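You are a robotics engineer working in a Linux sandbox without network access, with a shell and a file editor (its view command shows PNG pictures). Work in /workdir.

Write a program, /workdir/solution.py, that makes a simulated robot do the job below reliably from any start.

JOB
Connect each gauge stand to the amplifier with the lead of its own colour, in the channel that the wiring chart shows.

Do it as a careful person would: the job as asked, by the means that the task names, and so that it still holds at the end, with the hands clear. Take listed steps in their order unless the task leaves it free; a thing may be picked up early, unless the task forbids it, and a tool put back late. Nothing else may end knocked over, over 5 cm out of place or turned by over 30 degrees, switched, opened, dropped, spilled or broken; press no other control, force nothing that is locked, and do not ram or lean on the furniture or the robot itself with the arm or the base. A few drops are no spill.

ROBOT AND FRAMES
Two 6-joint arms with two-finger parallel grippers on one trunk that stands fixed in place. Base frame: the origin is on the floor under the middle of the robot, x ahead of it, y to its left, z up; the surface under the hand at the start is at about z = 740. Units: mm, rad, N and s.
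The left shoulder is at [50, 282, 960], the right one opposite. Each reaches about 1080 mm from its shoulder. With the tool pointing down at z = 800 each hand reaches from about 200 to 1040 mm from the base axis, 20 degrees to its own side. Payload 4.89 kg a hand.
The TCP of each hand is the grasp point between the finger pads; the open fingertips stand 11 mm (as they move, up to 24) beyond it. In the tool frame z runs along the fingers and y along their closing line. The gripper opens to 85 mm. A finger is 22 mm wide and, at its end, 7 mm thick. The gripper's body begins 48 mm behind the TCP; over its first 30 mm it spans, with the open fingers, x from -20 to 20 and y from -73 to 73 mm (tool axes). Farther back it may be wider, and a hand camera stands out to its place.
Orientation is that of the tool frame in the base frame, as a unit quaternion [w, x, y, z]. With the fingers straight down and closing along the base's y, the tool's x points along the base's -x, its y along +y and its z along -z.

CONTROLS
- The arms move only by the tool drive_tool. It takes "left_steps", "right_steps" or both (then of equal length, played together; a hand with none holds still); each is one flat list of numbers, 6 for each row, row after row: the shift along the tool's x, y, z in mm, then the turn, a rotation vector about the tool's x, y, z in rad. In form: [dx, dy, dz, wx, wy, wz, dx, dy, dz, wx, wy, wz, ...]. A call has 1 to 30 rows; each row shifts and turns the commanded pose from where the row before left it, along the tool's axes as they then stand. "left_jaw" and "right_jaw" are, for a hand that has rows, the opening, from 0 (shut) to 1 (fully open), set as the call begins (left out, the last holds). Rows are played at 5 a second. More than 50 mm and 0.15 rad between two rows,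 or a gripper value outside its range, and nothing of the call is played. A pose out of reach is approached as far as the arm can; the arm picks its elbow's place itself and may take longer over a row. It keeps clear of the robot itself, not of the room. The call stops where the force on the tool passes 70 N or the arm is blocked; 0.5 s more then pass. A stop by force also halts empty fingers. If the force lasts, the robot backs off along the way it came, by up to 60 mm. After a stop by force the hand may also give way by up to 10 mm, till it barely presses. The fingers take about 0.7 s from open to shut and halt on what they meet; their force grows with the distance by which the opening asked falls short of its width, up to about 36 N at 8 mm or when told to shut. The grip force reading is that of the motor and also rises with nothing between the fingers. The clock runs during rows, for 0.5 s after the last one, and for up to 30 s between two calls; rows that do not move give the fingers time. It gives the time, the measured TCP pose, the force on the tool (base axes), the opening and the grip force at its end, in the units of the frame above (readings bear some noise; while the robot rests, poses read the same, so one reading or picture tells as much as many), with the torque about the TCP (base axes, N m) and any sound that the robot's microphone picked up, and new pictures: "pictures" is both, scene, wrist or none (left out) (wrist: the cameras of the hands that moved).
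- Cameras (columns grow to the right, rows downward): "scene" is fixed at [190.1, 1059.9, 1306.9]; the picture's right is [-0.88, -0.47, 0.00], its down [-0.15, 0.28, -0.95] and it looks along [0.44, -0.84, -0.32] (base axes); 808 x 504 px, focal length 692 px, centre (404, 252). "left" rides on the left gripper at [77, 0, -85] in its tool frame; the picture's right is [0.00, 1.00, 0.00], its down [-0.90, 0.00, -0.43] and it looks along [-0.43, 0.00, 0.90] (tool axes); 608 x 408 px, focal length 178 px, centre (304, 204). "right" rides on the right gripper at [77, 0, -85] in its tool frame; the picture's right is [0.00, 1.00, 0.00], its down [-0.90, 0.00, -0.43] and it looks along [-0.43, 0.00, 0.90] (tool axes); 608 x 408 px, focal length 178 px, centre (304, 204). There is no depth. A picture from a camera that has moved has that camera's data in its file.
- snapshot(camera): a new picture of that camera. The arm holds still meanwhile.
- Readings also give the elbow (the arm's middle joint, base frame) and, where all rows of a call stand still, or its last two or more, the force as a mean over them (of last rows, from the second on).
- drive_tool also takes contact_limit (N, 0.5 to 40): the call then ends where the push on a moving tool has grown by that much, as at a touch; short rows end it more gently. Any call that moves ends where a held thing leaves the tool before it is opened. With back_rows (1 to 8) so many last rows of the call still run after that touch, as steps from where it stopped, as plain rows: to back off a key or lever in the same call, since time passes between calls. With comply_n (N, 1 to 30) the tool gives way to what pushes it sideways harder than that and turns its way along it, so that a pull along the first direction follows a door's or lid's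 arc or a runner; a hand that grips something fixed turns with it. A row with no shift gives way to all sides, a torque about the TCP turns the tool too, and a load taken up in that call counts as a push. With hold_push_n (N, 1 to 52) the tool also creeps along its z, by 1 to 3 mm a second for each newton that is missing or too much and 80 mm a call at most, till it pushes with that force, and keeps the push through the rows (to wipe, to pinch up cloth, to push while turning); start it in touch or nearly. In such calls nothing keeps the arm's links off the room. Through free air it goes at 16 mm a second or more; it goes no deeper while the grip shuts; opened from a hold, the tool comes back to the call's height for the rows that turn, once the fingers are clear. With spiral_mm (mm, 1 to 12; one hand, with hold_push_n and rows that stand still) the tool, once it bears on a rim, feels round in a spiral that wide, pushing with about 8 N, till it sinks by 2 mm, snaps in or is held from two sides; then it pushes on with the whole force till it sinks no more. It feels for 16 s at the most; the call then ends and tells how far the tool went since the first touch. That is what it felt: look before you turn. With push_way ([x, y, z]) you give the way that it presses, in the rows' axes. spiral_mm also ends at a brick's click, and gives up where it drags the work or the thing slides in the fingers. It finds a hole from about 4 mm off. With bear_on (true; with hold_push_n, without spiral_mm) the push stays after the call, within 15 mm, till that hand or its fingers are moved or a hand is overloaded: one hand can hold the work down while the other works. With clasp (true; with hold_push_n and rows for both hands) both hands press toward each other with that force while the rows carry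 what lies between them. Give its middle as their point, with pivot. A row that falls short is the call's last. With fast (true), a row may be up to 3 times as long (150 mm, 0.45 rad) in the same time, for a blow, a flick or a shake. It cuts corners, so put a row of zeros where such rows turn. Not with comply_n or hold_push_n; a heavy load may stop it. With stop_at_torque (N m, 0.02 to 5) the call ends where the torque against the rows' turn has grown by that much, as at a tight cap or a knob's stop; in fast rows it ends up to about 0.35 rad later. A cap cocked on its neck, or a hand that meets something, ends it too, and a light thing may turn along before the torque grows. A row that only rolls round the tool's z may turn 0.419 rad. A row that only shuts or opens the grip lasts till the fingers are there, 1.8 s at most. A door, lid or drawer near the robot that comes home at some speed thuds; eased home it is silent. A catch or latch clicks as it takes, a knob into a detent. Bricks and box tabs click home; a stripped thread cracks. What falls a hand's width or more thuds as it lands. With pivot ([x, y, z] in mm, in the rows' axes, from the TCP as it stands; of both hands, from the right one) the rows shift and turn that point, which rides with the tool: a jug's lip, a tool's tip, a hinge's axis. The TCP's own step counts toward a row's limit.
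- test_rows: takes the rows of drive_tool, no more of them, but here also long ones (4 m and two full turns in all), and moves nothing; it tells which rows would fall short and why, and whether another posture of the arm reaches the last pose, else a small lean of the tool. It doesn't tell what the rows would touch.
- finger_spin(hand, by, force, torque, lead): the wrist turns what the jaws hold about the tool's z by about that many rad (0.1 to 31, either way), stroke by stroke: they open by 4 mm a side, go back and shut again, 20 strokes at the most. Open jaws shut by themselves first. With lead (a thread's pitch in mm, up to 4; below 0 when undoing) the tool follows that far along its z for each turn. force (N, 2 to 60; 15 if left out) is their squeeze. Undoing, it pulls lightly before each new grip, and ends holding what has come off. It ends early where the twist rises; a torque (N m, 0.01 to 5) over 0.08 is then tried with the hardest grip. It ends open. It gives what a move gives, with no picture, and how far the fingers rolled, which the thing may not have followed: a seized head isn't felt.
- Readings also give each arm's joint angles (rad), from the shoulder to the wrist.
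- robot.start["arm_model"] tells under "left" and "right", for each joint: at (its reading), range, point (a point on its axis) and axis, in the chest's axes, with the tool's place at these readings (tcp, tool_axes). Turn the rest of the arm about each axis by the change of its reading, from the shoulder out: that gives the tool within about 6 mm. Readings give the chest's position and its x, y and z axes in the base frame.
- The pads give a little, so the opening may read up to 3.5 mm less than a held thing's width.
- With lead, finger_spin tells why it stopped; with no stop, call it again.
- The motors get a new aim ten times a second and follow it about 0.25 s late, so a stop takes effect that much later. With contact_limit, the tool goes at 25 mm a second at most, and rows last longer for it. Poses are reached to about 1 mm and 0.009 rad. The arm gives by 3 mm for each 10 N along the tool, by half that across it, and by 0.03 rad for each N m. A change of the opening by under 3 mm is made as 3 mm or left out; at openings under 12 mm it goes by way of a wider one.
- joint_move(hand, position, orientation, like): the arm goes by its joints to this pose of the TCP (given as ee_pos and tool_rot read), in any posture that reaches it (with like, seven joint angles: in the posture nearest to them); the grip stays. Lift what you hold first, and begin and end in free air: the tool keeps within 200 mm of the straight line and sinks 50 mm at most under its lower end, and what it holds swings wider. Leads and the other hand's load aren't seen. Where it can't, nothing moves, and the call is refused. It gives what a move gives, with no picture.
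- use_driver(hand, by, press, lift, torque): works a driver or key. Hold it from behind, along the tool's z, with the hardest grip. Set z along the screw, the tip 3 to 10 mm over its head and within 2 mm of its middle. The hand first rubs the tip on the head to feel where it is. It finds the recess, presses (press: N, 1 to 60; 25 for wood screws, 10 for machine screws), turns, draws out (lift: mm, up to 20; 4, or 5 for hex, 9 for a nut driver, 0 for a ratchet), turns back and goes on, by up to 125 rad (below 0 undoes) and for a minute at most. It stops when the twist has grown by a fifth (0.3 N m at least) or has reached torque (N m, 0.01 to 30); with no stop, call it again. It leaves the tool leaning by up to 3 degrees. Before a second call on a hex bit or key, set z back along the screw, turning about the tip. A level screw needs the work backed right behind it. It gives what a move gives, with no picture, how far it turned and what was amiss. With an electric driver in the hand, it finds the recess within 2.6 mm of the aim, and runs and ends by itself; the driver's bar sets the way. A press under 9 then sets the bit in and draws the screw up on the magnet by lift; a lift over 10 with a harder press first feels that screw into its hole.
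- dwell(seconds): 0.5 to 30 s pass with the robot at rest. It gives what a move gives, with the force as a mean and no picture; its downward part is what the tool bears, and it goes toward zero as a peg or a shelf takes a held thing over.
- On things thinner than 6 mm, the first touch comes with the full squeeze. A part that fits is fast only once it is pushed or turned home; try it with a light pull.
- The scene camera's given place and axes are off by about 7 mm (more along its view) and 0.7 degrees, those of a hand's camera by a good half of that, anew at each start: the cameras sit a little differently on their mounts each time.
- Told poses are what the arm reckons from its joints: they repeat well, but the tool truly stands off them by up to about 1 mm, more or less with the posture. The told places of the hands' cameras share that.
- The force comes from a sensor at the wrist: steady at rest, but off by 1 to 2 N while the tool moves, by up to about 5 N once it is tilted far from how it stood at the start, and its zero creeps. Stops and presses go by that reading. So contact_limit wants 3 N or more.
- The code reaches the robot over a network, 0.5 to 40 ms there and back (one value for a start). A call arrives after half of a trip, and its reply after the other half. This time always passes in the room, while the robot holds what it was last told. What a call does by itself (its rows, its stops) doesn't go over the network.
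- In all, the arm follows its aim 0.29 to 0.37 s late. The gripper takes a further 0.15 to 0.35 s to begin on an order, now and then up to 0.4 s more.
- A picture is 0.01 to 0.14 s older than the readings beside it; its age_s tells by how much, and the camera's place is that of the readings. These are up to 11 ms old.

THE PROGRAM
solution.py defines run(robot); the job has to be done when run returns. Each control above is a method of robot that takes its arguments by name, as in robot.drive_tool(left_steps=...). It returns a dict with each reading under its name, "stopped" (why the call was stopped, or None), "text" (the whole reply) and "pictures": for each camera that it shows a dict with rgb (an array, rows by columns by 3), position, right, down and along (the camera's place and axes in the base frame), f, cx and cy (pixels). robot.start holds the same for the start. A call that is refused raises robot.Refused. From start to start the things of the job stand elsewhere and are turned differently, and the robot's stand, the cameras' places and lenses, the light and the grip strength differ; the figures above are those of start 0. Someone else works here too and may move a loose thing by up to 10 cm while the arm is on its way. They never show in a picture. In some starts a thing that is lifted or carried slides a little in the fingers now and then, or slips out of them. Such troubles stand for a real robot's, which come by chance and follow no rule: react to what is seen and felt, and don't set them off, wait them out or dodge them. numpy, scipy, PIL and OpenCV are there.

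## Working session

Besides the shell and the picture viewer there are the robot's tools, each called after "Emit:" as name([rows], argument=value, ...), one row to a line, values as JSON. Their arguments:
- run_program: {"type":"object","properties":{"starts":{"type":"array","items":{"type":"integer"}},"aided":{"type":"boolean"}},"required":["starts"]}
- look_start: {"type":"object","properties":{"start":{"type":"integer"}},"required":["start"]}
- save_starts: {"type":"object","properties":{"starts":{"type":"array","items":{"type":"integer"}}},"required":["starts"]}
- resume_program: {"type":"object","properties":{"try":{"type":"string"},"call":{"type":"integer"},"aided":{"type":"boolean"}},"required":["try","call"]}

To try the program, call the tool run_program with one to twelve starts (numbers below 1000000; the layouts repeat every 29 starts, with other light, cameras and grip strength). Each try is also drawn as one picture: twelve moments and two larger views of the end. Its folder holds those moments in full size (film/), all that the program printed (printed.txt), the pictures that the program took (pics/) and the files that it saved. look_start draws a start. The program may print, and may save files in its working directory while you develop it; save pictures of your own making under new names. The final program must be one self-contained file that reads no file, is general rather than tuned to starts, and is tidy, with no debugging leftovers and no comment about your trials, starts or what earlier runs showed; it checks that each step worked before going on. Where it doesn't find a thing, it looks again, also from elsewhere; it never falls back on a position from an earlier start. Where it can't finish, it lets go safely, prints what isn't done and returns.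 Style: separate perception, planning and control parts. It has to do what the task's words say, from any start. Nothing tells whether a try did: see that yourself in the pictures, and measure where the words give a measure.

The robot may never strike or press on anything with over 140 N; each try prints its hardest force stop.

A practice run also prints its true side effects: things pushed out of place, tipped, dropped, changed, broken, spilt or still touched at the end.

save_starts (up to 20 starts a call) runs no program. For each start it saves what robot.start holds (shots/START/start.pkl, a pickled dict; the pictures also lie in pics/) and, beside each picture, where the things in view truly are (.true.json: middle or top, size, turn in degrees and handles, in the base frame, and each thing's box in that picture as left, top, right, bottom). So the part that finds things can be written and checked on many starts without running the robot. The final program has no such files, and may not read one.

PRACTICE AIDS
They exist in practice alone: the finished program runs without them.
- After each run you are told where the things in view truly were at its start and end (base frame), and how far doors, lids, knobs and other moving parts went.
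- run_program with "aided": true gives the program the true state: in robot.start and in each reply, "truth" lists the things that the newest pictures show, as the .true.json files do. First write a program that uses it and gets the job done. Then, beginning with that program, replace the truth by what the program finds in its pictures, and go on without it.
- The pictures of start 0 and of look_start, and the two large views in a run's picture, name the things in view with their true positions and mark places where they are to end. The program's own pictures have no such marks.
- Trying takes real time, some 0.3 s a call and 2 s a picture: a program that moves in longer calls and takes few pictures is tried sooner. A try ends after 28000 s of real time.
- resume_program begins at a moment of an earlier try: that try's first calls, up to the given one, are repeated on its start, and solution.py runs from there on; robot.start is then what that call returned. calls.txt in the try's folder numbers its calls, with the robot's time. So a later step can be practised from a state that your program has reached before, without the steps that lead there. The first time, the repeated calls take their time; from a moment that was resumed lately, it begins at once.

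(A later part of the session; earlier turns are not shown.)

View /workdir/dev/m0.png

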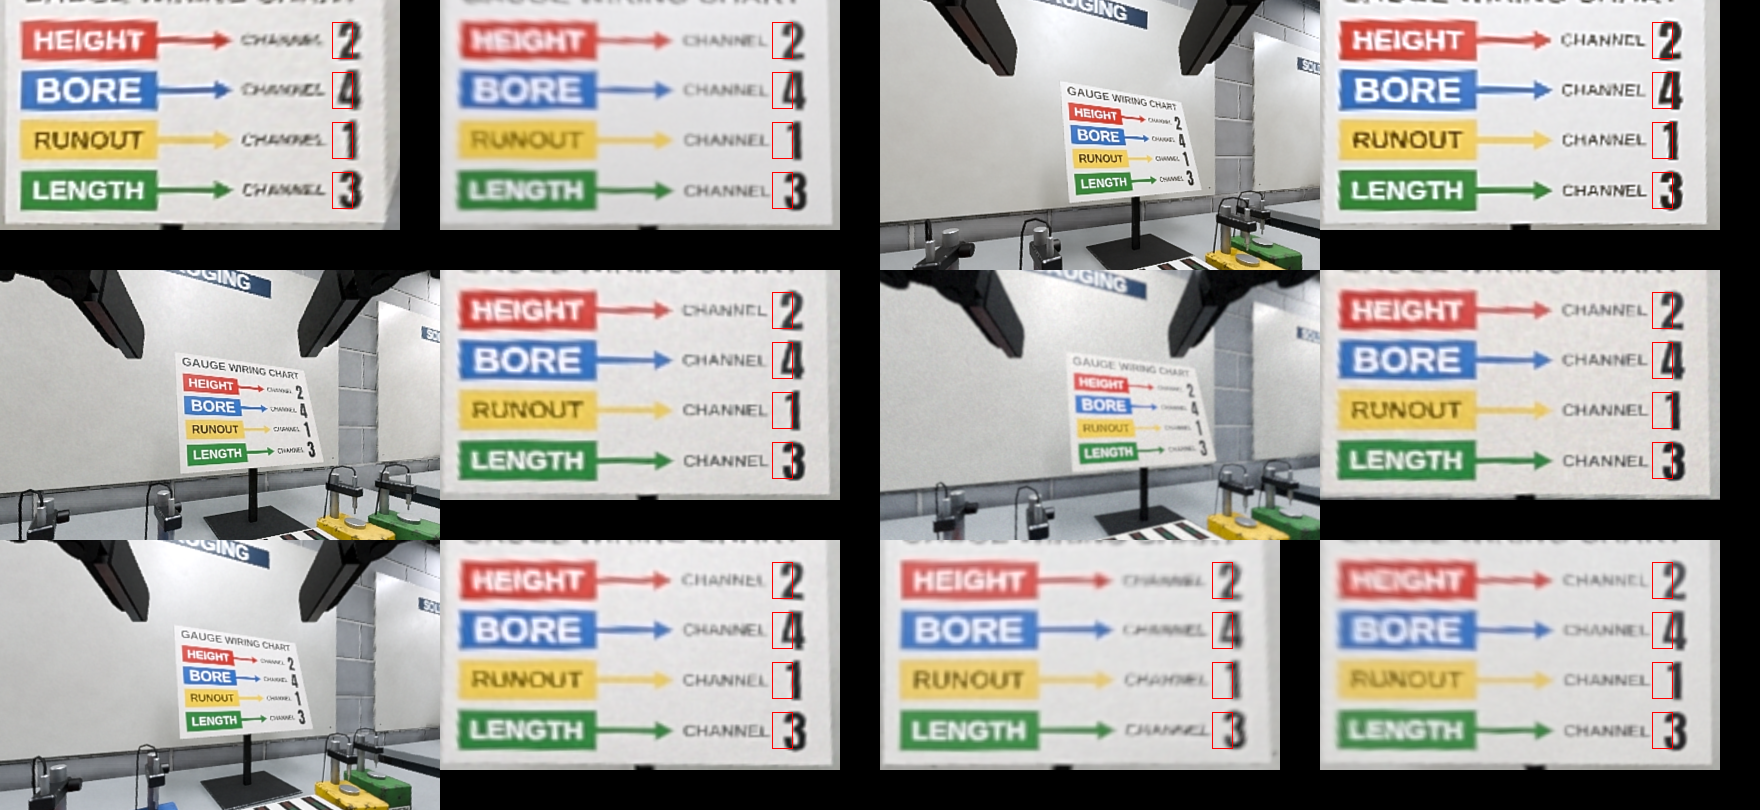

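```bash
cd /workdir; ls; ls dev dev/parts runs; cat dev/build.sh; cat dev/parts/p0_head.py dev/parts/p1_picture.py
```

```text
dev
pics
runs
shots
solution.py
start0
dev:
ba0.py
build.sh
e1.py
e2.py
e3.py
e4.py
kin.py
m0.png
m1.png
mont.py
o1.py
o2.py
parts
sol.py
t1.py
t2.py
truth.py
xlib.py

dev/parts:
p0_head.py
p1_picture.py
p2_boxes.py
p3_chart.py

runs:
002_start1
004_start0
005_start0
006_start0
008_start13
008_start16
008_start2
008_start22
008_start30
008_start8
#!/bin/bash
cd /workdir/dev; cat parts/p*.py > sol.py
"""Wire four gauge stands to the amplifier as the wiring chart shows.

The file has four parts: perception (pictures to places), planning (places to
grips and routes), control (guarded arm moves) and the job that joins them.
Lengths are in mm, angles in rad and forces in N, all in the base frame.
"""
import itertools
import math
from dataclasses import dataclass, field, replace

import cv2
import numpy as np
from scipy import ndimage, optimize
from scipy.spatial.transform import Rotation

# ----------------------------------------------------------------------------
# Dimensions and geometry
# ----------------------------------------------------------------------------

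rad = math.radians
UP = np.array([0.0, 0.0, 1.0])
SIDES = {"left": 1, "right": -1}
HUES = {"red": 2, "yellow": 48, "green": 122, "blue": 213}
AMPLIFIER = "amplifier"

BENCH = 740.0
SOCKET_HEIGHT = 45.0
CHANNEL_OFFSETS = (75.0, 25.0, -25.0, -75.0)    # channels 1 to 4, to the left
BOX_DEPTH = 110.0
BARREL_RADIUS, BARREL_HALF = 7.0, 17.5
PIN_RADIUS, PIN_TIP = 3.0, 45.5                 # along a plug, from its barrel's middle
BOOT_END = -27.5
CORD_RADIUS = 2.3
CAMERA_PLACE = np.array([77.0, 0.0, -85.0])     # tool frame


def heading(yaw):
    return np.array([math.cos(yaw), math.sin(yaw), 0.0])


def level_axes(yaw):
    """Columns: ahead, left and up for something that is turned by yaw."""
    return np.column_stack([heading(yaw), heading(yaw + math.pi / 2), UP])


def wrap(angle):
    return (angle + math.pi) % (2 * math.pi) - math.pi


def turn_matrix(vector):
    return Rotation.from_rotvec(vector).as_matrix()


def turn_vector(matrix):
    return Rotation.from_matrix(matrix).as_rotvec()


def tool_axes(yaw, tilt):
    """Fingers point down, swung forward by tilt toward yaw; the camera trails."""
    z = math.sin(tilt) * heading(yaw) - math.cos(tilt) * UP
    x = -math.cos(tilt) * heading(yaw) - math.sin(tilt) * UP
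    return np.column_stack([x, np.cross(z, x), z])


def lattice(*axes):
    return np.array(list(itertools.product(*axes)), float)


def fingertip(opening):
    """How far the fingertips stand beyond the TCP."""
    return 24.0 - 0.92 * (57.15 - math.sqrt(57.15 ** 2 - (opening / 2 - 4.9) ** 2))


def gripper_balls(opening):
    """The hand with its camera as balls: rows of x, y, z, radius (tool frame)."""
    tip, inner = fingertip(opening), opening / 2
    joint = np.array([inner + 25.0, tip - 49.0])
    knuckle = np.array([56.0 + 0.08 * opening, -64.0 - 0.27 * opening])
    half = [(x, inner + 3.5, tip - back, 3.5) for x in (-7.5, 0, 7.5) for back in (3.5, 10)]
    half += [(x, inner + 7.0, tip - back, 7.0) for x in (-5, 5) for back in (18, 27, 36)]
    half += [(x, inner + 15.0, tip - 42.0, 7.0) for x in (-6, 6)]
    for share in np.linspace(0, 1, 5):
        half += [(x, *(joint + share * (knuckle - joint)), 8.0) for x in (-6, 6)]
        half += [(x, inner + 8.0 + share * (5.0 - inner), tip - 46.0 - 50.0 * share, 8.0)
                 for x in (-12, 12)]
    half += [(0, 22.0, -72.0, 23.0), (0, 42.0, -84.0, 14.0)]
    balls = half + [(x, -y, z, r) for x, y, z, r in half]
    balls += [(0, 0, z, 42.0) for z in range(-110, -280, -28)]
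    balls += [(88.0, 0, -100.0, 32.0), (55.0, 0, -115.0, 20.0)]
    return np.array(balls, float)


@dataclass
class Pose:
    position: np.ndarray
    axes: np.ndarray

    def moved(self, shift):
        return Pose(self.position + shift, self.axes)

    def to_base(self, points):
        return self.position + np.asarray(points) @ self.axes.T

    def to_tool(self, points):
        return (np.asarray(points) - self.position) @ self.axes

    def toward(self, other, share):
        turn = turn_matrix(share * turn_vector(self.axes.T @ other.axes))
        return Pose(self.position + share * (other.position - self.position), self.axes @ turn)

    def gap(self, other):
        """Distance and angle to another pose."""
        return (np.linalg.norm(other.position - self.position),
                np.linalg.norm(turn_vector(self.axes.T @ other.axes)))


@dataclass
class Box:
    """A gauge stand (named by its colour) or the amplifier.

    x, y is the middle of its front face; yaw is the way that a plug goes in.
    """
    name: str
    x: float
    y: float
    yaw: float

    @property
    def half_width(self):
        return 105.0 if self.name == AMPLIFIER else 40.0

    @property
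    def offsets(self):
        return CHANNEL_OFFSETS if self.name == AMPLIFIER else (0.0,)

    def place(self, points):
        """From (into the box, to the left, above the bench) to the base frame."""
        return np.array([self.x, self.y, BENCH]) + np.asarray(points) @ level_axes(self.yaw).T

    def local(self, points):
        return (np.asarray(points) - [self.x, self.y, BENCH]) @ level_axes(self.yaw)

    def socket(self, index=0):
        return self.place([0.0, self.offsets[index], SOCKET_HEIGHT])

    def blocks(self):
        """Its solid parts, each as lowest and highest corner in its own frame."""
        body = ((0, -self.half_width, 0), (BOX_DEPTH, self.half_width, 72))
        return [body] if self.name == AMPLIFIER else [body, ((26, -38, 70), (BOX_DEPTH, 24, 192))]


@dataclass
class Plug:
    """A plug: the middle of its barrel and the way that its pin points."""
    colour: str
    centre: np.ndarray
    axis: np.ndarray
    score: float = 0.0

    @property
    def yaw(self):
        return math.atan2(self.axis[1], self.axis[0])

    def along(self, distance):
        return self.centre + np.multiply.outer(distance, self.axis)


# ----------------------------------------------------------------------------
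# Perception: pictures
# ----------------------------------------------------------------------------

class Picture:
    """A hand camera's picture, white-balanced, with its projection.

    mount is the camera's live correction: a shift and a turn in its own axes.
    """

    def __init__(self, data, hand, tool, opening, mount):
        self.hand, self.tool, self.opening, self.mount = hand, tool, opening, mount
        self.told_position = np.array(data["position"], float)
        told = np.array([data["right"], data["down"], data["along"]], float)
        self.told_axes = Rotation.from_matrix(told).as_matrix()
        self.f = data["f"]
        self.middle = np.array([data["cx"], data["cy"]]) - 0.5
        self.rgb = self._balanced(np.asarray(data["rgb"], np.float32))
        self.bright = self.rgb.max(axis=2)
        self.pale = self.rgb.min(axis=2)
        self.colour, self.chroma = self._colours()
        self.clear = self._not_gripper()

    @staticmethod
    def _balanced(rgb):
        """Scale the channels so that the grey bench and walls come out as 1."""
        pixels = cv2.blur(rgb, (5, 5))[::4, ::4].reshape(-1, 3)
        high = pixels.max(axis=1)
        greyish = high - pixels.min(axis=1) < 0.3 * high
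        lit = greyish & (high >= np.percentile(high[greyish], 65))
        return rgb / np.median(pixels[lit], axis=0).astype(np.float32)

    def _colours(self):
        """For each lead colour: how surely a pixel has it, and how much of it."""
        smooth = cv2.GaussianBlur(self.rgb, (0, 0), 0.6)
        hue = cv2.cvtColor(cv2.GaussianBlur(self.rgb, (0, 0), 0.8), cv2.COLOR_RGB2HSV)[..., 0]
        spread = smooth.max(axis=2) - smooth.min(axis=2)
        vivid = np.clip((spread / (smooth.max(axis=2) + 0.15) - 0.09) / 0.16, 0, 1)
        colour, chroma = {}, {}
        for name, middle in HUES.items():
            off = np.abs((hue - middle + 180) % 360 - 180)
            window = np.clip(((24 if name in ("red", "yellow") else 40) - off) / 8, 0, 1)
            colour[name], chroma[name] = vivid * window, spread * window
        return colour, chroma

    def _not_gripper(self):
        balls = gripper_balls(self.opening)
        pixels, depth = self.project(self.tool.to_base(balls[:, :3]))
        slack = 2.5 if self.mount.any() else 7.0
        mask = np.ones(self.bright.shape, np.float32)
        for (u, v), z, radius in zip(pixels, depth, balls[:, 3]):
            if z > radius + 10:
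                cv2.circle(mask, (round(u), round(v)), round((radius + slack) * self.f / z), 0, -1)
        mask[round(self.middle[1] + 0.6 * self.f):] = 0
        return mask

    def frame(self, mount=None):
        """The camera's place and its axes (rows: right, down, along)."""
        mount = self.mount if mount is None else mount
        return (self.told_position + mount[:3] @ self.told_axes,
                turn_matrix(mount[3:]) @ self.told_axes)

    @property
    def eye(self):
        return self.frame()[0]

    def project(self, points, mount=None):
        position, axes = self.frame(mount)
        local = (np.asarray(points) - position) @ axes.T
        depth = local[..., 2]
        pixels = local[..., :2] * self.f / np.maximum(depth, 1.0)[..., None] + self.middle
        return pixels, depth

    def ray(self, pixels):
        flat = (np.asarray(pixels, float) - self.middle) / self.f
        return np.concatenate([flat, np.ones_like(flat[..., :1])], axis=-1) @ self.frame()[1]

    def on_level(self, pixels, height):
        ray = self.ray(pixels)
        return self.eye + ray * ((height - self.eye[2]) / ray[..., 2:])

    @staticmethod
    def read(layer, pixels, outside=0.0):
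        where = np.moveaxis(np.asarray(pixels)[..., ::-1], -1, 0)
        return ndimage.map_coordinates(layer, where, order=1, cval=outside)

    def sample(self, layer, points):
        return self.read(layer, self.project(points)[0])

    def hull_mask(self, points, grow=0):
        """The pixels that the convex hull of some points covers."""
        mask = np.zeros(self.bright.shape, np.uint8)
        pixels, depth = self.project(points)
        if (depth > 10).sum() >= 3:
            hull = cv2.convexHull(np.clip(pixels[depth > 10], -5000, 5000).round().astype(np.int32))
            cv2.fillConvexPoly(mask, hull, 1)
            if grow:
                cv2.polylines(mask, [hull], True, 1, 2 * grow + 1)
        return mask > 0


def polish(score, start, steps, rounds=60):
    """Climb to the nearest peak of score; steps gives the scale of each unknown."""
    steps = np.asarray(steps, float)
    simplex = np.vstack([np.zeros(len(steps)), np.eye(len(steps))])
    best = optimize.minimize(lambda x: -score(start + x * steps), simplex[0], method="Nelder-Mead",
                             options={"initial_simplex": simplex, "xatol": 0.03, "fatol": 1e-4,
                                      "maxfev": rounds * len(steps)})
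    return start + best.x * steps, -best.fun
```

```bash
cd /workdir; cat dev/parts/p2_boxes.py dev/parts/p3_chart.py
```

```text
# ----------------------------------------------------------------------------
# Perception: stands, amplifier and sockets
# ----------------------------------------------------------------------------

def box_pattern(picture, name):
    """What a box looks like: groups of (layer, points in its own frame, weight)."""
    if name == AMPLIFIER:
        dark = np.clip((0.95 - picture.bright) / 0.3, 0, 1) * picture.clear
        white = np.clip((picture.pale - 0.7) / 0.25, 0, 1) * picture.clear
        rows = (50, 62, 74, 86, 96)
        meters = [y + d for y in CHANNEL_OFFSETS for d in (-7, 0, 7)]
        strips = [y + d for y in (-50, 0, 50) for d in (-6, 0, 6)] + [-98, -93, 93, 98]
        return [(dark, lattice(rows, meters, [72]), 0.4),
                (white, lattice(rows, strips, [72]), 0.3),
                (white, lattice([7, 35], range(-95, 96, 10), [72]), 0.3)]
    paint = picture.colour[name] * picture.clear
    label = (1 - picture.colour[name]) * np.clip(picture.pale / 0.35, 0, 1) * picture.clear
    across = range(-32, 33, 8)
    around = np.vstack([lattice([-6], across, [0]), lattice(range(10, 101, 15), [-47, 47], [70])])
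    frame = np.vstack([lattice([0], across, [6]), lattice([0], [-34, 34], [10, 15, 20, 25])])
    return [(paint, lattice([0], across, [29, 36, 55, 63]), 0.25),
            (paint, np.vstack([lattice([8, 18], across, [70]),
                               lattice(range(30, 101, 10), [-32, -26, 26, 32], [70])]), 0.25),
            (paint, frame, 0.2),
            (label, lattice([0], range(-27, 28, 6), [12, 17, 22]), 0.3),
            (paint, around, -0.3)]


def pattern_scores(picture, pattern, places):
    """How well a pattern fits at each of the places (rows of x, y, yaw)."""
    cos, sin = np.cos(places[:, 2:]), np.sin(places[:, 2:])
    total = 0.0
    for layer, points, weight in pattern:
        ahead, left, height = points.T
        world = np.stack(np.broadcast_arrays(places[:, :1] + cos * ahead - sin * left,
                                             places[:, 1:2] + sin * ahead + cos * left,
                                             BENCH + height), axis=-1)
        total = total + weight * picture.sample(layer, world).mean(axis=1)
    return total


def box_seeds(picture, name):
    """Rough places of the front face, from blobs of paint or from the dark meters."""
    if name == AMPLIFIER:
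        spots = lattice(np.arange(680, 1030, 9), np.arange(-330, 331, 7), rad(1) * np.arange(-24, 25, 12))
        thinned = [(layer, points[::4], weight) for layer, points, weight in box_pattern(picture, name)]
        scores = pattern_scores(picture, thinned, spots)
        seeds = []
        for spot in spots[np.argsort(-scores)[:60], :2]:
            if all(np.linalg.norm(spot - other) > 20 for other in seeds):
                seeds.append(spot)
        return seeds[:4]
    solid = cv2.morphologyEx((picture.colour[name] * picture.clear > 0.5).astype(np.uint8),
                             cv2.MORPH_OPEN, np.ones((5, 5), np.uint8))
    _, _, stats, centres = cv2.connectedComponentsWithStats(solid)
    seeds = []
    for index in 1 + np.argsort(-stats[1:, cv2.CC_STAT_AREA])[:5]:
        spot = picture.on_level(centres[index], BENCH + 55)
        if picture.ray(centres[index])[2] < 0 and 600 < spot[0] < 1150 and abs(spot[1]) < 750:
            seeds.append(spot[:2] - [20, 0])
    return seeds[:2]


def find_box(picture, name):
    """The best fit of a stand or the amplifier in one picture: (box, score)."""
    pattern = box_pattern(picture, name)
    reach = 12 if name == AMPLIFIER else 48
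    shifts = np.arange(-reach, reach + 1, 6)
    best = (None, 0.0)
    for x, y in box_seeds(picture, name):
        places = lattice(x + shifts, y + shifts, rad(1) * np.arange(-40, 41, 10))
        start = places[np.argmax(pattern_scores(picture, pattern, places))]
        place, score = polish(lambda p: pattern_scores(picture, pattern, p[None])[0], start, (3, 3, 0.08))
        if score > best[1]:
            best = (Box(name, *place), score)
    return best


def find_boxes(pictures, names, least=0.7):
    """The named boxes that the pictures show, each from its best picture."""
    found = {}
    for name in names:
        fits = [(*find_box(picture, name), picture) for picture in pictures]
        ranked = [(score - np.linalg.norm(box.socket() - picture.eye) / 3000, index)
                  for index, (box, score, picture) in enumerate(fits) if score > least]
        if ranked:
            found[name] = fits[max(ranked)[1]][0]
    return found


def find_socket(picture, box, index, window):
    """The pixel of a socket's black disc within window mm of its place, or None."""
    sight = picture.eye - box.socket(index)
    distance = np.linalg.norm(sight)
    if distance > 430 or -sight @ heading(box.yaw) < 0.42 * distance:
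        return None
    step = 0.4
    marks = np.arange(-window - 10, window + 10 + step, step)
    up, left = np.meshgrid(marks, marks, indexing="ij")
    pixels, _ = picture.project(box.place(
        np.stack([0 * up, box.offsets[index] + left, SOCKET_HEIGHT + up], axis=-1)))
    patch = picture.read(picture.bright, pixels)
    core = cv2.GaussianBlur(patch, (0, 0), 1.7 / step)
    ring = [np.roll(core, (round(7.5 / step * math.sin(a)), round(7.5 / step * math.cos(a))), (0, 1))
            for a in np.arange(8) * math.pi / 4]
    contrast = 1 - core / (np.sort(ring, axis=0)[1] + 0.02)
    contrast[np.hypot(up, left) > window] = 0
    contrast[cv2.erode(picture.read(picture.clear, pixels), np.ones((31, 31))) < 0.99] = 0
    peak = np.unravel_index(np.argmax(contrast), contrast.shape)
    if contrast[peak] < 0.3:
        return None
    spot = np.array([up[peak], left[peak]])
    level = core[peak] / (1 - contrast[peak])
    darkness = np.clip(0.5 * (level + core[peak]) + 0.1 * level - patch, 0, None)
    for _ in range(4):
        weight = darkness * np.clip(5.5 - np.hypot(up - spot[0], left - spot[1]), 0, 1)
        spot = np.array([(weight * up).sum(), (weight * left).sum()]) / weight.sum()
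    return picture.project(box.place([0, box.offsets[index] + spot[1], SOCKET_HEIGHT + spot[0]]))[0]


def sight_sockets(pictures, boxes, window):
    """Every socket that the pictures show: (picture, box name, index, pixel)."""
    sightings = []
    for picture, box in itertools.product(pictures, boxes.values()):
        for index in range(len(box.offsets)):
            pixel = find_socket(picture, box, index, window)
            if pixel is not None:
                sightings.append((picture, box.name, index, pixel))
    return sightings


def calibrate(pictures, boxes, mounts):
    """Adjust camera mounts and boxes together till all socket sightings agree.

    Changes boxes and mounts in place; gives the sightings that fit.
    """
    hands, names = list(mounts), list(boxes)
    rough = np.array([(box.x, box.y, box.yaw) for box in boxes.values()])
    spread = np.r_[np.tile([5, 5, 5, 0.01, 0.01, 0.01], 2), np.tile([15, 15, 0.1], len(names)),
                   np.full(3 * len(pictures), 0.35)]
    centre = np.r_[np.zeros(12), rough.ravel(), np.zeros(3 * len(pictures))]

    def unpack(x):
        placed = x[12:12 + rough.size].reshape(-1, 3)
        return (dict(zip(hands, x[:12].reshape(2, 6))),
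                {name: Box(name, *place) for name, place in zip(names, placed)},
                x[12 + rough.size:].reshape(-1, 3))

    def misses(x, sightings):
        mount, box, play = unpack(x)
        out = []
        for picture, slack in zip(pictures, play):
            own = [s for s in sightings if s[0] is picture]
            if own:
                points = np.array([box[name].socket(index) for _, name, index, _ in own]) + slack
                out.append(picture.project(points, mount[picture.hand])[0] - [s[3] for s in own])
        return np.vstack(out)

    def residuals(x, sightings, noise):
        miss = misses(x, sightings) / noise
        size = np.linalg.norm(miss, axis=1, keepdims=True) + 1e-9
        return np.r_[(miss * np.sqrt(4 * np.log1p(size ** 2 / 4)) / size).ravel(), (x - centre) / spread]

    x, good = centre.copy(), []
    for window, noise in ((16, 2.0), (8, 0.5), (3, 0.15)):
        sightings = sight_sockets(pictures, boxes, window)
        if not sightings:
            break
        x = optimize.least_squares(residuals, x, x_scale=spread, args=(sightings, noise), max_nfev=25).x
        mount, box, _ = unpack(x)
        boxes.update(box)
        for hand in hands:
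            mounts[hand][:] = mount[hand]
        good = [s for s, miss in zip(sightings, misses(x, sightings)) if np.linalg.norm(miss) < 0.7]
    return good


def stand_yaw(pictures, stand):
    """A stand's turn about its socket, from the edges of its label and its top."""
    across, depths = np.arange(-27, 28, 3.0), np.arange(12, 100, 4.0)
    # Each edge: points on it and the way across it toward the paint.
    label = [(lattice([0], across, [24.7]), (0, 0, 1)), (lattice([0], across, [9.7]), (0, 0, -1))]
    yaws = stand.yaw + rad(0.25) * np.arange(-60, 61)
    scores = np.zeros(len(yaws))
    for picture in pictures:
        eye = stand.local(picture.eye)
        distance = np.linalg.norm(eye - [0, 0, SOCKET_HEIGHT])
        if distance > 420 or -eye[0] < 0.4 * distance:
            continue
        edges = list(label)
        for side in (1, -1):
            if side * eye[1] < 0:
                edges.append((lattice(depths, [side * 38], [68]), (0, -side, 0)))
        paint = picture.colour[stand.name]
        for points, way in edges:
            step = np.array(way) * 1.1 * distance / picture.f
            tones = []
            for yaw in yaws:
                turned = replace(stand, yaw=yaw)
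                inner, outer = (picture.project(turned.place(points + s * step))[0] for s in (1, -1))
                seen = picture.read(picture.clear, outer) * picture.read(picture.clear, inner)
                change = picture.read(picture.pale, outer) - picture.read(picture.pale, inner)
                tones.append((seen * np.clip(change, 0, None) * picture.read(paint, inner)).sum())
            scores += np.array(tones) / distance
    return yaws[np.argmax(ndimage.gaussian_filter1d(scores, 3))] if scores.any() else stand.yaw


# ----------------------------------------------------------------------------
# Perception: the wiring chart
# ----------------------------------------------------------------------------

# The chart's layout, with the rows 100 apart and each colour bar starting at 0.
ARROW_TIP, DIGIT_MIDDLE = 420, 645
DIGIT_STROKES = {
    1: [[(-14, -19), (-6, -22), (4, -30), (4, 30)]],
    2: [[(-13, -16), (-10, -26), (0, -30), (10, -26), (13, -15), (8, -2), (-6, 15), (-13, 29), (16, 29)]],
    3: [[(-13, -18), (-9, -27), (0, -30), (10, -26), (12, -15), (8, -4), (-2, -1)],
        [(-2, -1), (9, 3), (13, 15), (10, 26), (0, 30), (-10, 26), (-13, 17)]],
    4: [[(8, 30), (8, -30), (3, -30), (-16, 13), (18, 13)]],
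}


def upright_view(picture):
    """Pixel maps of a level, upright view along the hand's heading."""
    ahead = picture.frame()[1][2]
    up, left = np.mgrid[0.8:-0.55:-1 / 400, 1.1:-1.1:-1 / 400]
    rays = np.stack([np.ones_like(up), left, up], axis=-1) @ level_axes(math.atan2(ahead[1], ahead[0])).T
    return picture.project(picture.eye + 500 * rays)[0]


def chart_bars(paint):
    """Blobs shaped like a bar with an arrow: (start, tip, height) in the upright view."""
    count, labels, stats, _ = cv2.connectedComponentsWithStats((paint > 0.3).astype(np.uint8))
    bars = []
    for index in range(1, count):
        x, y, width, height, area = stats[index]
        if area < 250 or width < 2 * height:
            continue
        blob = labels[y:y + height, x:x + width] == index
        top, bottom = blob.argmax(axis=0), height - blob[::-1].argmax(axis=0)
        tall = np.flatnonzero(bottom - top > 0.75 * np.percentile(bottom - top, 80))
        size = np.median((bottom - top)[tall])
        tall = tall[tall < tall[0] + 4 * size]
        if not 4.2 < width / size < 8.5:
            continue
        middle = y + (top + bottom - 1) / 2
        line = np.polyfit(tall, middle[tall], 1)
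        bars.append((np.array([x + tall[0], np.polyval(line, tall[0])]),
                     np.array([x + width - 1, middle[-4:].mean()]), size))
    return bars


def chart_rows(picture, view):
    """The colours from top to bottom, and the map from chart to upright view."""
    choices = [chart_bars(picture.read(picture.colour[name], view)) for name in HUES]
    layout = np.array([(x, 100 * row) for row in range(4) for x in (0, ARROW_TIP)], np.float32)
    best = (np.inf, None, None)
    for bars in itertools.product(*choices):
        order = np.argsort([bar[0][1] for bar in bars])
        marks = np.array([end for index in order for end in bars[index][:2]], np.float32)
        mapping = cv2.getAffineTransform(layout[[0, 1, 6]], marks[[0, 1, 6]])
        miss = np.abs(cv2.transform(layout[None], mapping)[0] - marks).max() / bars[0][2]
        if miss < min(best[0], 1.5):
            best = (miss, [list(HUES)[index] for index in order], cv2.findHomography(layout, marks)[0])
    return best[1:]


def digit_scores(ink):
    """How well each of the digits 1 to 4 fits somewhere in a patch."""
    scores = []
    for strokes in DIGIT_STROKES.values():
        fits = []
        for stretch, slant in itertools.product((0.85, 1.0, 1.2), (-0.15, 0.0, 0.15)):
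            shape = np.zeros((88, 72), np.uint8)
            lines = [(np.array(stroke) @ [[stretch, 0], [slant, 1]] + (36, 44)).round().astype(np.int32)
                     for stroke in strokes]
            cv2.polylines(shape, lines, False, 255, 11, cv2.LINE_AA)
            shape = cv2.GaussianBlur(shape.astype(np.float32), (0, 0), 3.5)
            fits.append(cv2.matchTemplate(ink, shape, cv2.TM_CCOEFF_NORMED).max())
        scores.append(max(fits))
    return scores


def read_chart(picture):
    """For each colour, how well each channel number fits; None if no chart shows."""
    view = upright_view(picture)
    colours, mapping = chart_rows(picture, view)
    if colours is None:
        return None
    grey = picture.read(picture.rgb.mean(axis=2), view)
    scores = {}
    for row, colour in enumerate(colours):
        down, right = np.mgrid[-66:66, -90:90].astype(np.float32)
        cell = np.stack([right + DIGIT_MIDDLE, down + 100 * row], axis=-1)
        ink = -picture.read(grey, cv2.perspectiveTransform(cell, mapping))
        scores[colour] = np.array(digit_scores(ink))
    return scores


def wiring_from(readings):
    """Colour to channel index, if the readings leave no doubt; else None."""
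    if not readings:
        return None
    scores = {colour: np.mean([reading[colour] for reading in readings], axis=0) for colour in HUES}
    wiring = {colour: int(np.argmax(fit)) for colour, fit in scores.items()}
    sure = all(fit.max() > 0.65 and fit.max() - np.sort(fit)[-2] > 0.04 for fit in scores.values())
    return wiring if sure and len(set(wiring.values())) == len(HUES) else None
```

```bash
cd /workdir; cat dev/xlib.py dev/e4.py dev/kin.py dev/t1.py dev/t2.py dev/mont.py dev/truth.py; nproc; free -g
```

```text
import numpy as np, pickle, time, math
from scipy.spatial.transform import Rotation as Rot
UP=np.array([0,0,1.]); rad=np.radians
def tool_rot(yaw,tilt):
    d=np.array([np.cos(yaw),np.sin(yaw),0])
    z=np.sin(tilt)*d-np.cos(tilt)*UP; x=-np.cos(tilt)*d-np.sin(tilt)*UP
    return np.column_stack([x,np.cross(z,x),z])
def q2R(q): return Rot.from_quat([q[1],q[2],q[3],q[0]]).as_matrix()
class Rig:
    def __init__(s,robot):
        s.r=robot; s.last=dict(robot.start); s.log=[]; s.t0=time.time()
    def pose(s,h): return np.array(s.last[h+'_ee_pos']),q2R(s.last[h+'_tool_rot'])
    def note(s,rep,tag=''):
        s.last.update(rep); s.log.append((tag,rep))
        return rep
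    def rows(s,h,p,R,step=45,turn=.14,n=None):
        p0,R0=s.pose(h); w=Rot.from_matrix(R0.T@R).as_rotvec(); d=np.array(p)-p0
        n=n or max(1,math.ceil(np.linalg.norm(d)/step),math.ceil(np.linalg.norm(w)/turn))
        return [list(map(float,np.r_[(R0@Rot.from_rotvec(w*i/n).as_matrix()).T@d/n,w/n])) for i in range(n)]
    def drive(s,h,rows,jaw=None,tag='',**k):
        a={h+'_steps':[float(v) for r in rows for v in r]}
        if jaw is not None: a[h+'_jaw']=float(jaw)
        rep=s.note(s.r.drive_tool(**a,**k),tag)
        print('%-14s t=%.1f rt=%.0f'%(tag,rep['time'],time.time()-s.t0),h,rep[h+'_ee_pos'],rep[h+'_tool_rot'],'F',rep[h+'_force'],'T',rep[h+'_wrist_torque'],'w',rep[h+'_grip_width'],rep[h+'_grasp_force'],rep['stopped'],{k:v for k,v in rep.items() if 'sound' in k or 'heard' in k})
        return rep
    def go(s,h,p,R,jaw=None,tag='',step=45,turn=.14,rest=0,**k):
        return s.drive(h,s.rows(h,p,R,step,turn)+[[0]*6]*rest,jaw,tag,**k)
    def snap(s,c,tag=''):
        rep=s.r.snapshot(camera=c); s.log.append((tag,dict(s.last,**rep))); return rep
    def save(s): pickle.dump(s.log,open('log.pkl','wb'))
def hv(a): return np.array([np.cos(a),np.sin(a),0])
CAM=np.array([77,0,-85.])
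def view(P,yaw,dist,el,tilt):
    R=tool_rot(rad(yaw),rad(tilt)); C=P-dist*(np.cos(rad(el))*hv(rad(yaw))-np.sin(rad(el))*UP)
    return C-R@CAM,R
def run(robot):
    g=Rig(robot); T=[]
    def both(f,tag):
        P={h:f(h,s) for h,s in (('left',1),('right',-1))}
        n=max(len(g.rows(h,*P[h])) for h in P)
        a={h+'_steps':[v for r in g.rows(h,*P[h],n=n)+[[0.]*6]*2 for v in r] for h in P}
        r=g.note(robot.drive_tool(**a,pictures='wrist'),tag); T.extend(r['truth'])
        print(tag,r['time'],r['stopped'],r['left_ee_pos'],r['right_ee_pos'],[np.round(P[h][0]) for h in P],file=open('notes.txt','a'))
    try:
        g.log.append(('start',robot.start)); T.extend(robot.start['truth'])
        both(lambda h,s:([640,200*s,990],tool_rot(0,rad(40))),'far')
        st={tuple(t['centre']) for t in T if 'stand' in t['name']}
        am=[t['centre'] for t in T if 'ampl' in t['name']]
        x=min([c[0] for c in st]+[c[0] for c in am])-55; y=am[0][1] if am else np.mean([c[1] for c in st])
        for k,(dy,yaw,dist,el,tilt) in enumerate([(260,0,230,25,48),(290,35,300,45,25),(130,-10,300,60,5),(80,-50,270,30,42)]):
            both(lambda h,s:view(np.array([x,y+dy*s,785.]),yaw*s,dist,el,tilt),'v%d'%k)
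        both(lambda h,s:([x-100,y+170*s,1050],tool_rot(rad(-20*s),rad(75))),'chart')
        both(lambda h,s:([x-60,y+170*s,985],tool_rot(0,rad(-10))),'top')
    finally: g.save()
import numpy as np
from scipy.spatial.transform import Rotation as Rot
from truth import *
def tool_rot(yaw,tilt):
    d=np.array([np.cos(yaw),np.sin(yaw),0]); up=np.array([0,0,1.])
    z=np.sin(tilt)*d-np.cos(tilt)*up; x=-np.cos(tilt)*d-np.sin(tilt)*up
    return np.column_stack([x,np.cross(z,x),z])
class Arm:
    def __init__(s,m,chest):
        s.at=np.array(m['at']); s.rng=np.array(m['range']); s.pt=np.array(m['point'])+chest; s.ax=np.array(m['axis'])
        s.tcp=np.array(m['tcp'])+chest; s.R=np.array(m['tool_axes']).T
    def fk(s,q):
        R=np.eye(3); t=np.zeros(3); P=[];A=[]
        for i in range(7):
            P.append(R@s.pt[i]+t); A.append(R@s.ax[i])
            r=Rot.from_rotvec(s.ax[i]*(q[i]-s.at[i])).as_matrix()
            t=R@(s.pt[i]-r@s.pt[i])+t; R=R@r
        return R@s.tcp+t,R@s.R,np.array(P),np.array(A)
    def ik(s,p,R,q):
        q=np.array(q,float)
        for it in range(100):
            p0,R0,P,A=s.fk(q)
            e=np.r_[(p-p0)/300,Rot.from_matrix(R@R0.T).as_rotvec()]
            if np.abs(e).max()<1e-3: return q
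            J=np.vstack([np.cross(A,p0-P).T/300,A.T])
            dq=J.T@np.linalg.solve(J@J.T+1e-3*np.eye(6),e)
            q=np.clip(q+dq*min(1,.25/np.abs(dq).max()),s.rng[:,0],s.rng[:,1])
        return None
if __name__=='__main__':
    st=start(0)
    A=Arm(st['arm_model']['left'],np.array(st['chest position']))
    for tilt in (20,30,40):
      for yaw,z in ((0,800),(15,800),(90,765),(-90,765),(130,765),(-130,765),(180,765)):
        print('tilt',tilt,'yaw',yaw)
        for x in (600,700,800,900):
            row=[]
            for y in range(-500,501,100):
                q=A.at.copy(); q[6]-=np.radians(yaw)*-1
                q=A.ik(np.array([x,y,z]),tool_rot(np.radians(yaw),np.radians(tilt)),q)
                row.append('  - ' if q is None else '%4.1f'%q[3])
            print('  ',x,' '.join(row))
import pickle,glob,time,sys
from sol import *
def q2R(q): return Rotation.from_quat([q[1],q[2],q[3],q[0]]).as_matrix()
def load(d):
    log=pickle.load(open(d+'/log.pkl','rb')); mounts={h:np.zeros(6) for h in SIDES}; P={}; T={}
    for tag,r in log:
        for t in r.get('truth',[]): T[(t['name'],tuple(t['centre']))]=t
        P[tag]=[Picture(r['pictures'][h],h,Pose(np.array(r[h+'_ee_pos']),q2R(r[h+'_tool_rot'])),r[h+'_grip_width'],mounts[h]) for h in SIDES]
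    return P,mounts,list(T.values())
def err(b,T):
    best=None
    for t in T:
        if 'gauge' in t['name']:
            a=rad(t['yaw']+90); c=np.array(t['centre'])-55*heading(a); e=(b.x-c[0],b.y-c[1],np.degrees(b.yaw-a))
            if best is None or np.hypot(*e[:2])<np.hypot(*best[:2]): best=e
    return '%s(%.1f %.1f %.1f)'%(b.name[0],*best) if np.hypot(*best[:2])<40 else b.name[0]+'?'
if __name__=='__main__':
  for d in sorted(glob.glob('../runs/008_*')):
    P,mounts,T=load(d); t=time.time()
    print(d,[[round(find_box(p,n)[1],2) for n in [AMPLIFIER,*HUES]] for p in P['far']])
    boxes=find_boxes(P['far'],[AMPLIFIER,*HUES]); print('  ',*[err(b,T) for b in boxes.values()],'%.1fs'%(time.time()-t))
    pics=sum([P[k] for k in ('far','v0','v1','v2','v3')],[]); t=time.time()
    good=calibrate(pics,boxes,mounts)
    for n in HUES: boxes[n].yaw=stand_yaw(pics,boxes[n])
    print('  ',*[err(b,T) for b in boxes.values()],'%.1fs'%(time.time()-t),[sum(s[0] is p for s in good) for p in pics],[sum(s[1]==n for s in good) for n in boxes])
    print('  ',*[np.r_[m[:3],np.degrees(m[3:])].round(1) for m in mounts.values()])
    pickle.dump((boxes,mounts),open(d+'/cal.pkl','wb'))
from t1 import *
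from mont import *
ims=[]
for d in sorted(glob.glob('../runs/008_*')):
    P,mounts,T=load(d)
    print(d,*[err(b,T) for b in find_boxes(P['far'],[AMPLIFIER,*HUES]).values()])
    for p in P['chart']:
        view=upright_view(p); c,H=chart_rows(p,view)
        up=np.dstack([p.read(p.rgb[...,k],view) for k in (2,1,0)])
        if c is None: print('none'); ims.append(cv2.resize(np.clip(up*200,0,255).astype(np.uint8),None,fx=.5,fy=.5)); continue
        dn,r=np.mgrid[-80:380:2,-40:760:2].astype(np.float32)
        q=cv2.perspectiveTransform(np.stack([r,dn],-1),H)
        im=np.clip(cv2.remap(up,q[...,0],q[...,1],1)*200,0,255).astype(np.uint8)
        for k in range(4): cv2.rectangle(im,((DIGIT_MIDDLE+40-20)//2,(k*100+80-36)//2),((DIGIT_MIDDLE+40+20)//2,(k*100+80+36)//2),(0,0,255))
        ims.append(im); r=read_chart(p); print('  ',wiring_from([r]),*[v.round(2) for v in r.values()])
mont(ims,4,'m0.png')
import cv2,numpy as np,sys
def mont(ims,cols,out=None):
    h=max(i.shape[0] for i in ims); w=max(i.shape[1] for i in ims)
    rows=(len(ims)+cols-1)//cols
    M=np.zeros((rows*h,cols*w,3),np.uint8)
    for k,i in enumerate(ims):
        if i.ndim==2: i=np.dstack([i]*3)
        M[k//cols*h:k//cols*h+i.shape[0],k%cols*w:k%cols*w+i.shape[1]]=i
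    if out: cv2.imwrite(out,M)
    return M
import json,glob,pickle,numpy as np
def things(s):
    out=[]
    for c in ('scene','left','right'):
        for t in json.load(open(f'/workdir/shots/{s}/pics/000_{c}.true.json'))['things']:
            if not any(o['name']==t['name'] and o['centre']==t['centre'] for o in out): out.append(t)
    return out
def start(s): return pickle.load(open(f'/workdir/shots/{s}/start.pkl','rb'))
2
               total        used        free      shared  buff/cache   available
Mem:               3           0           3           0           0           3
Swap:              0           0           0
```

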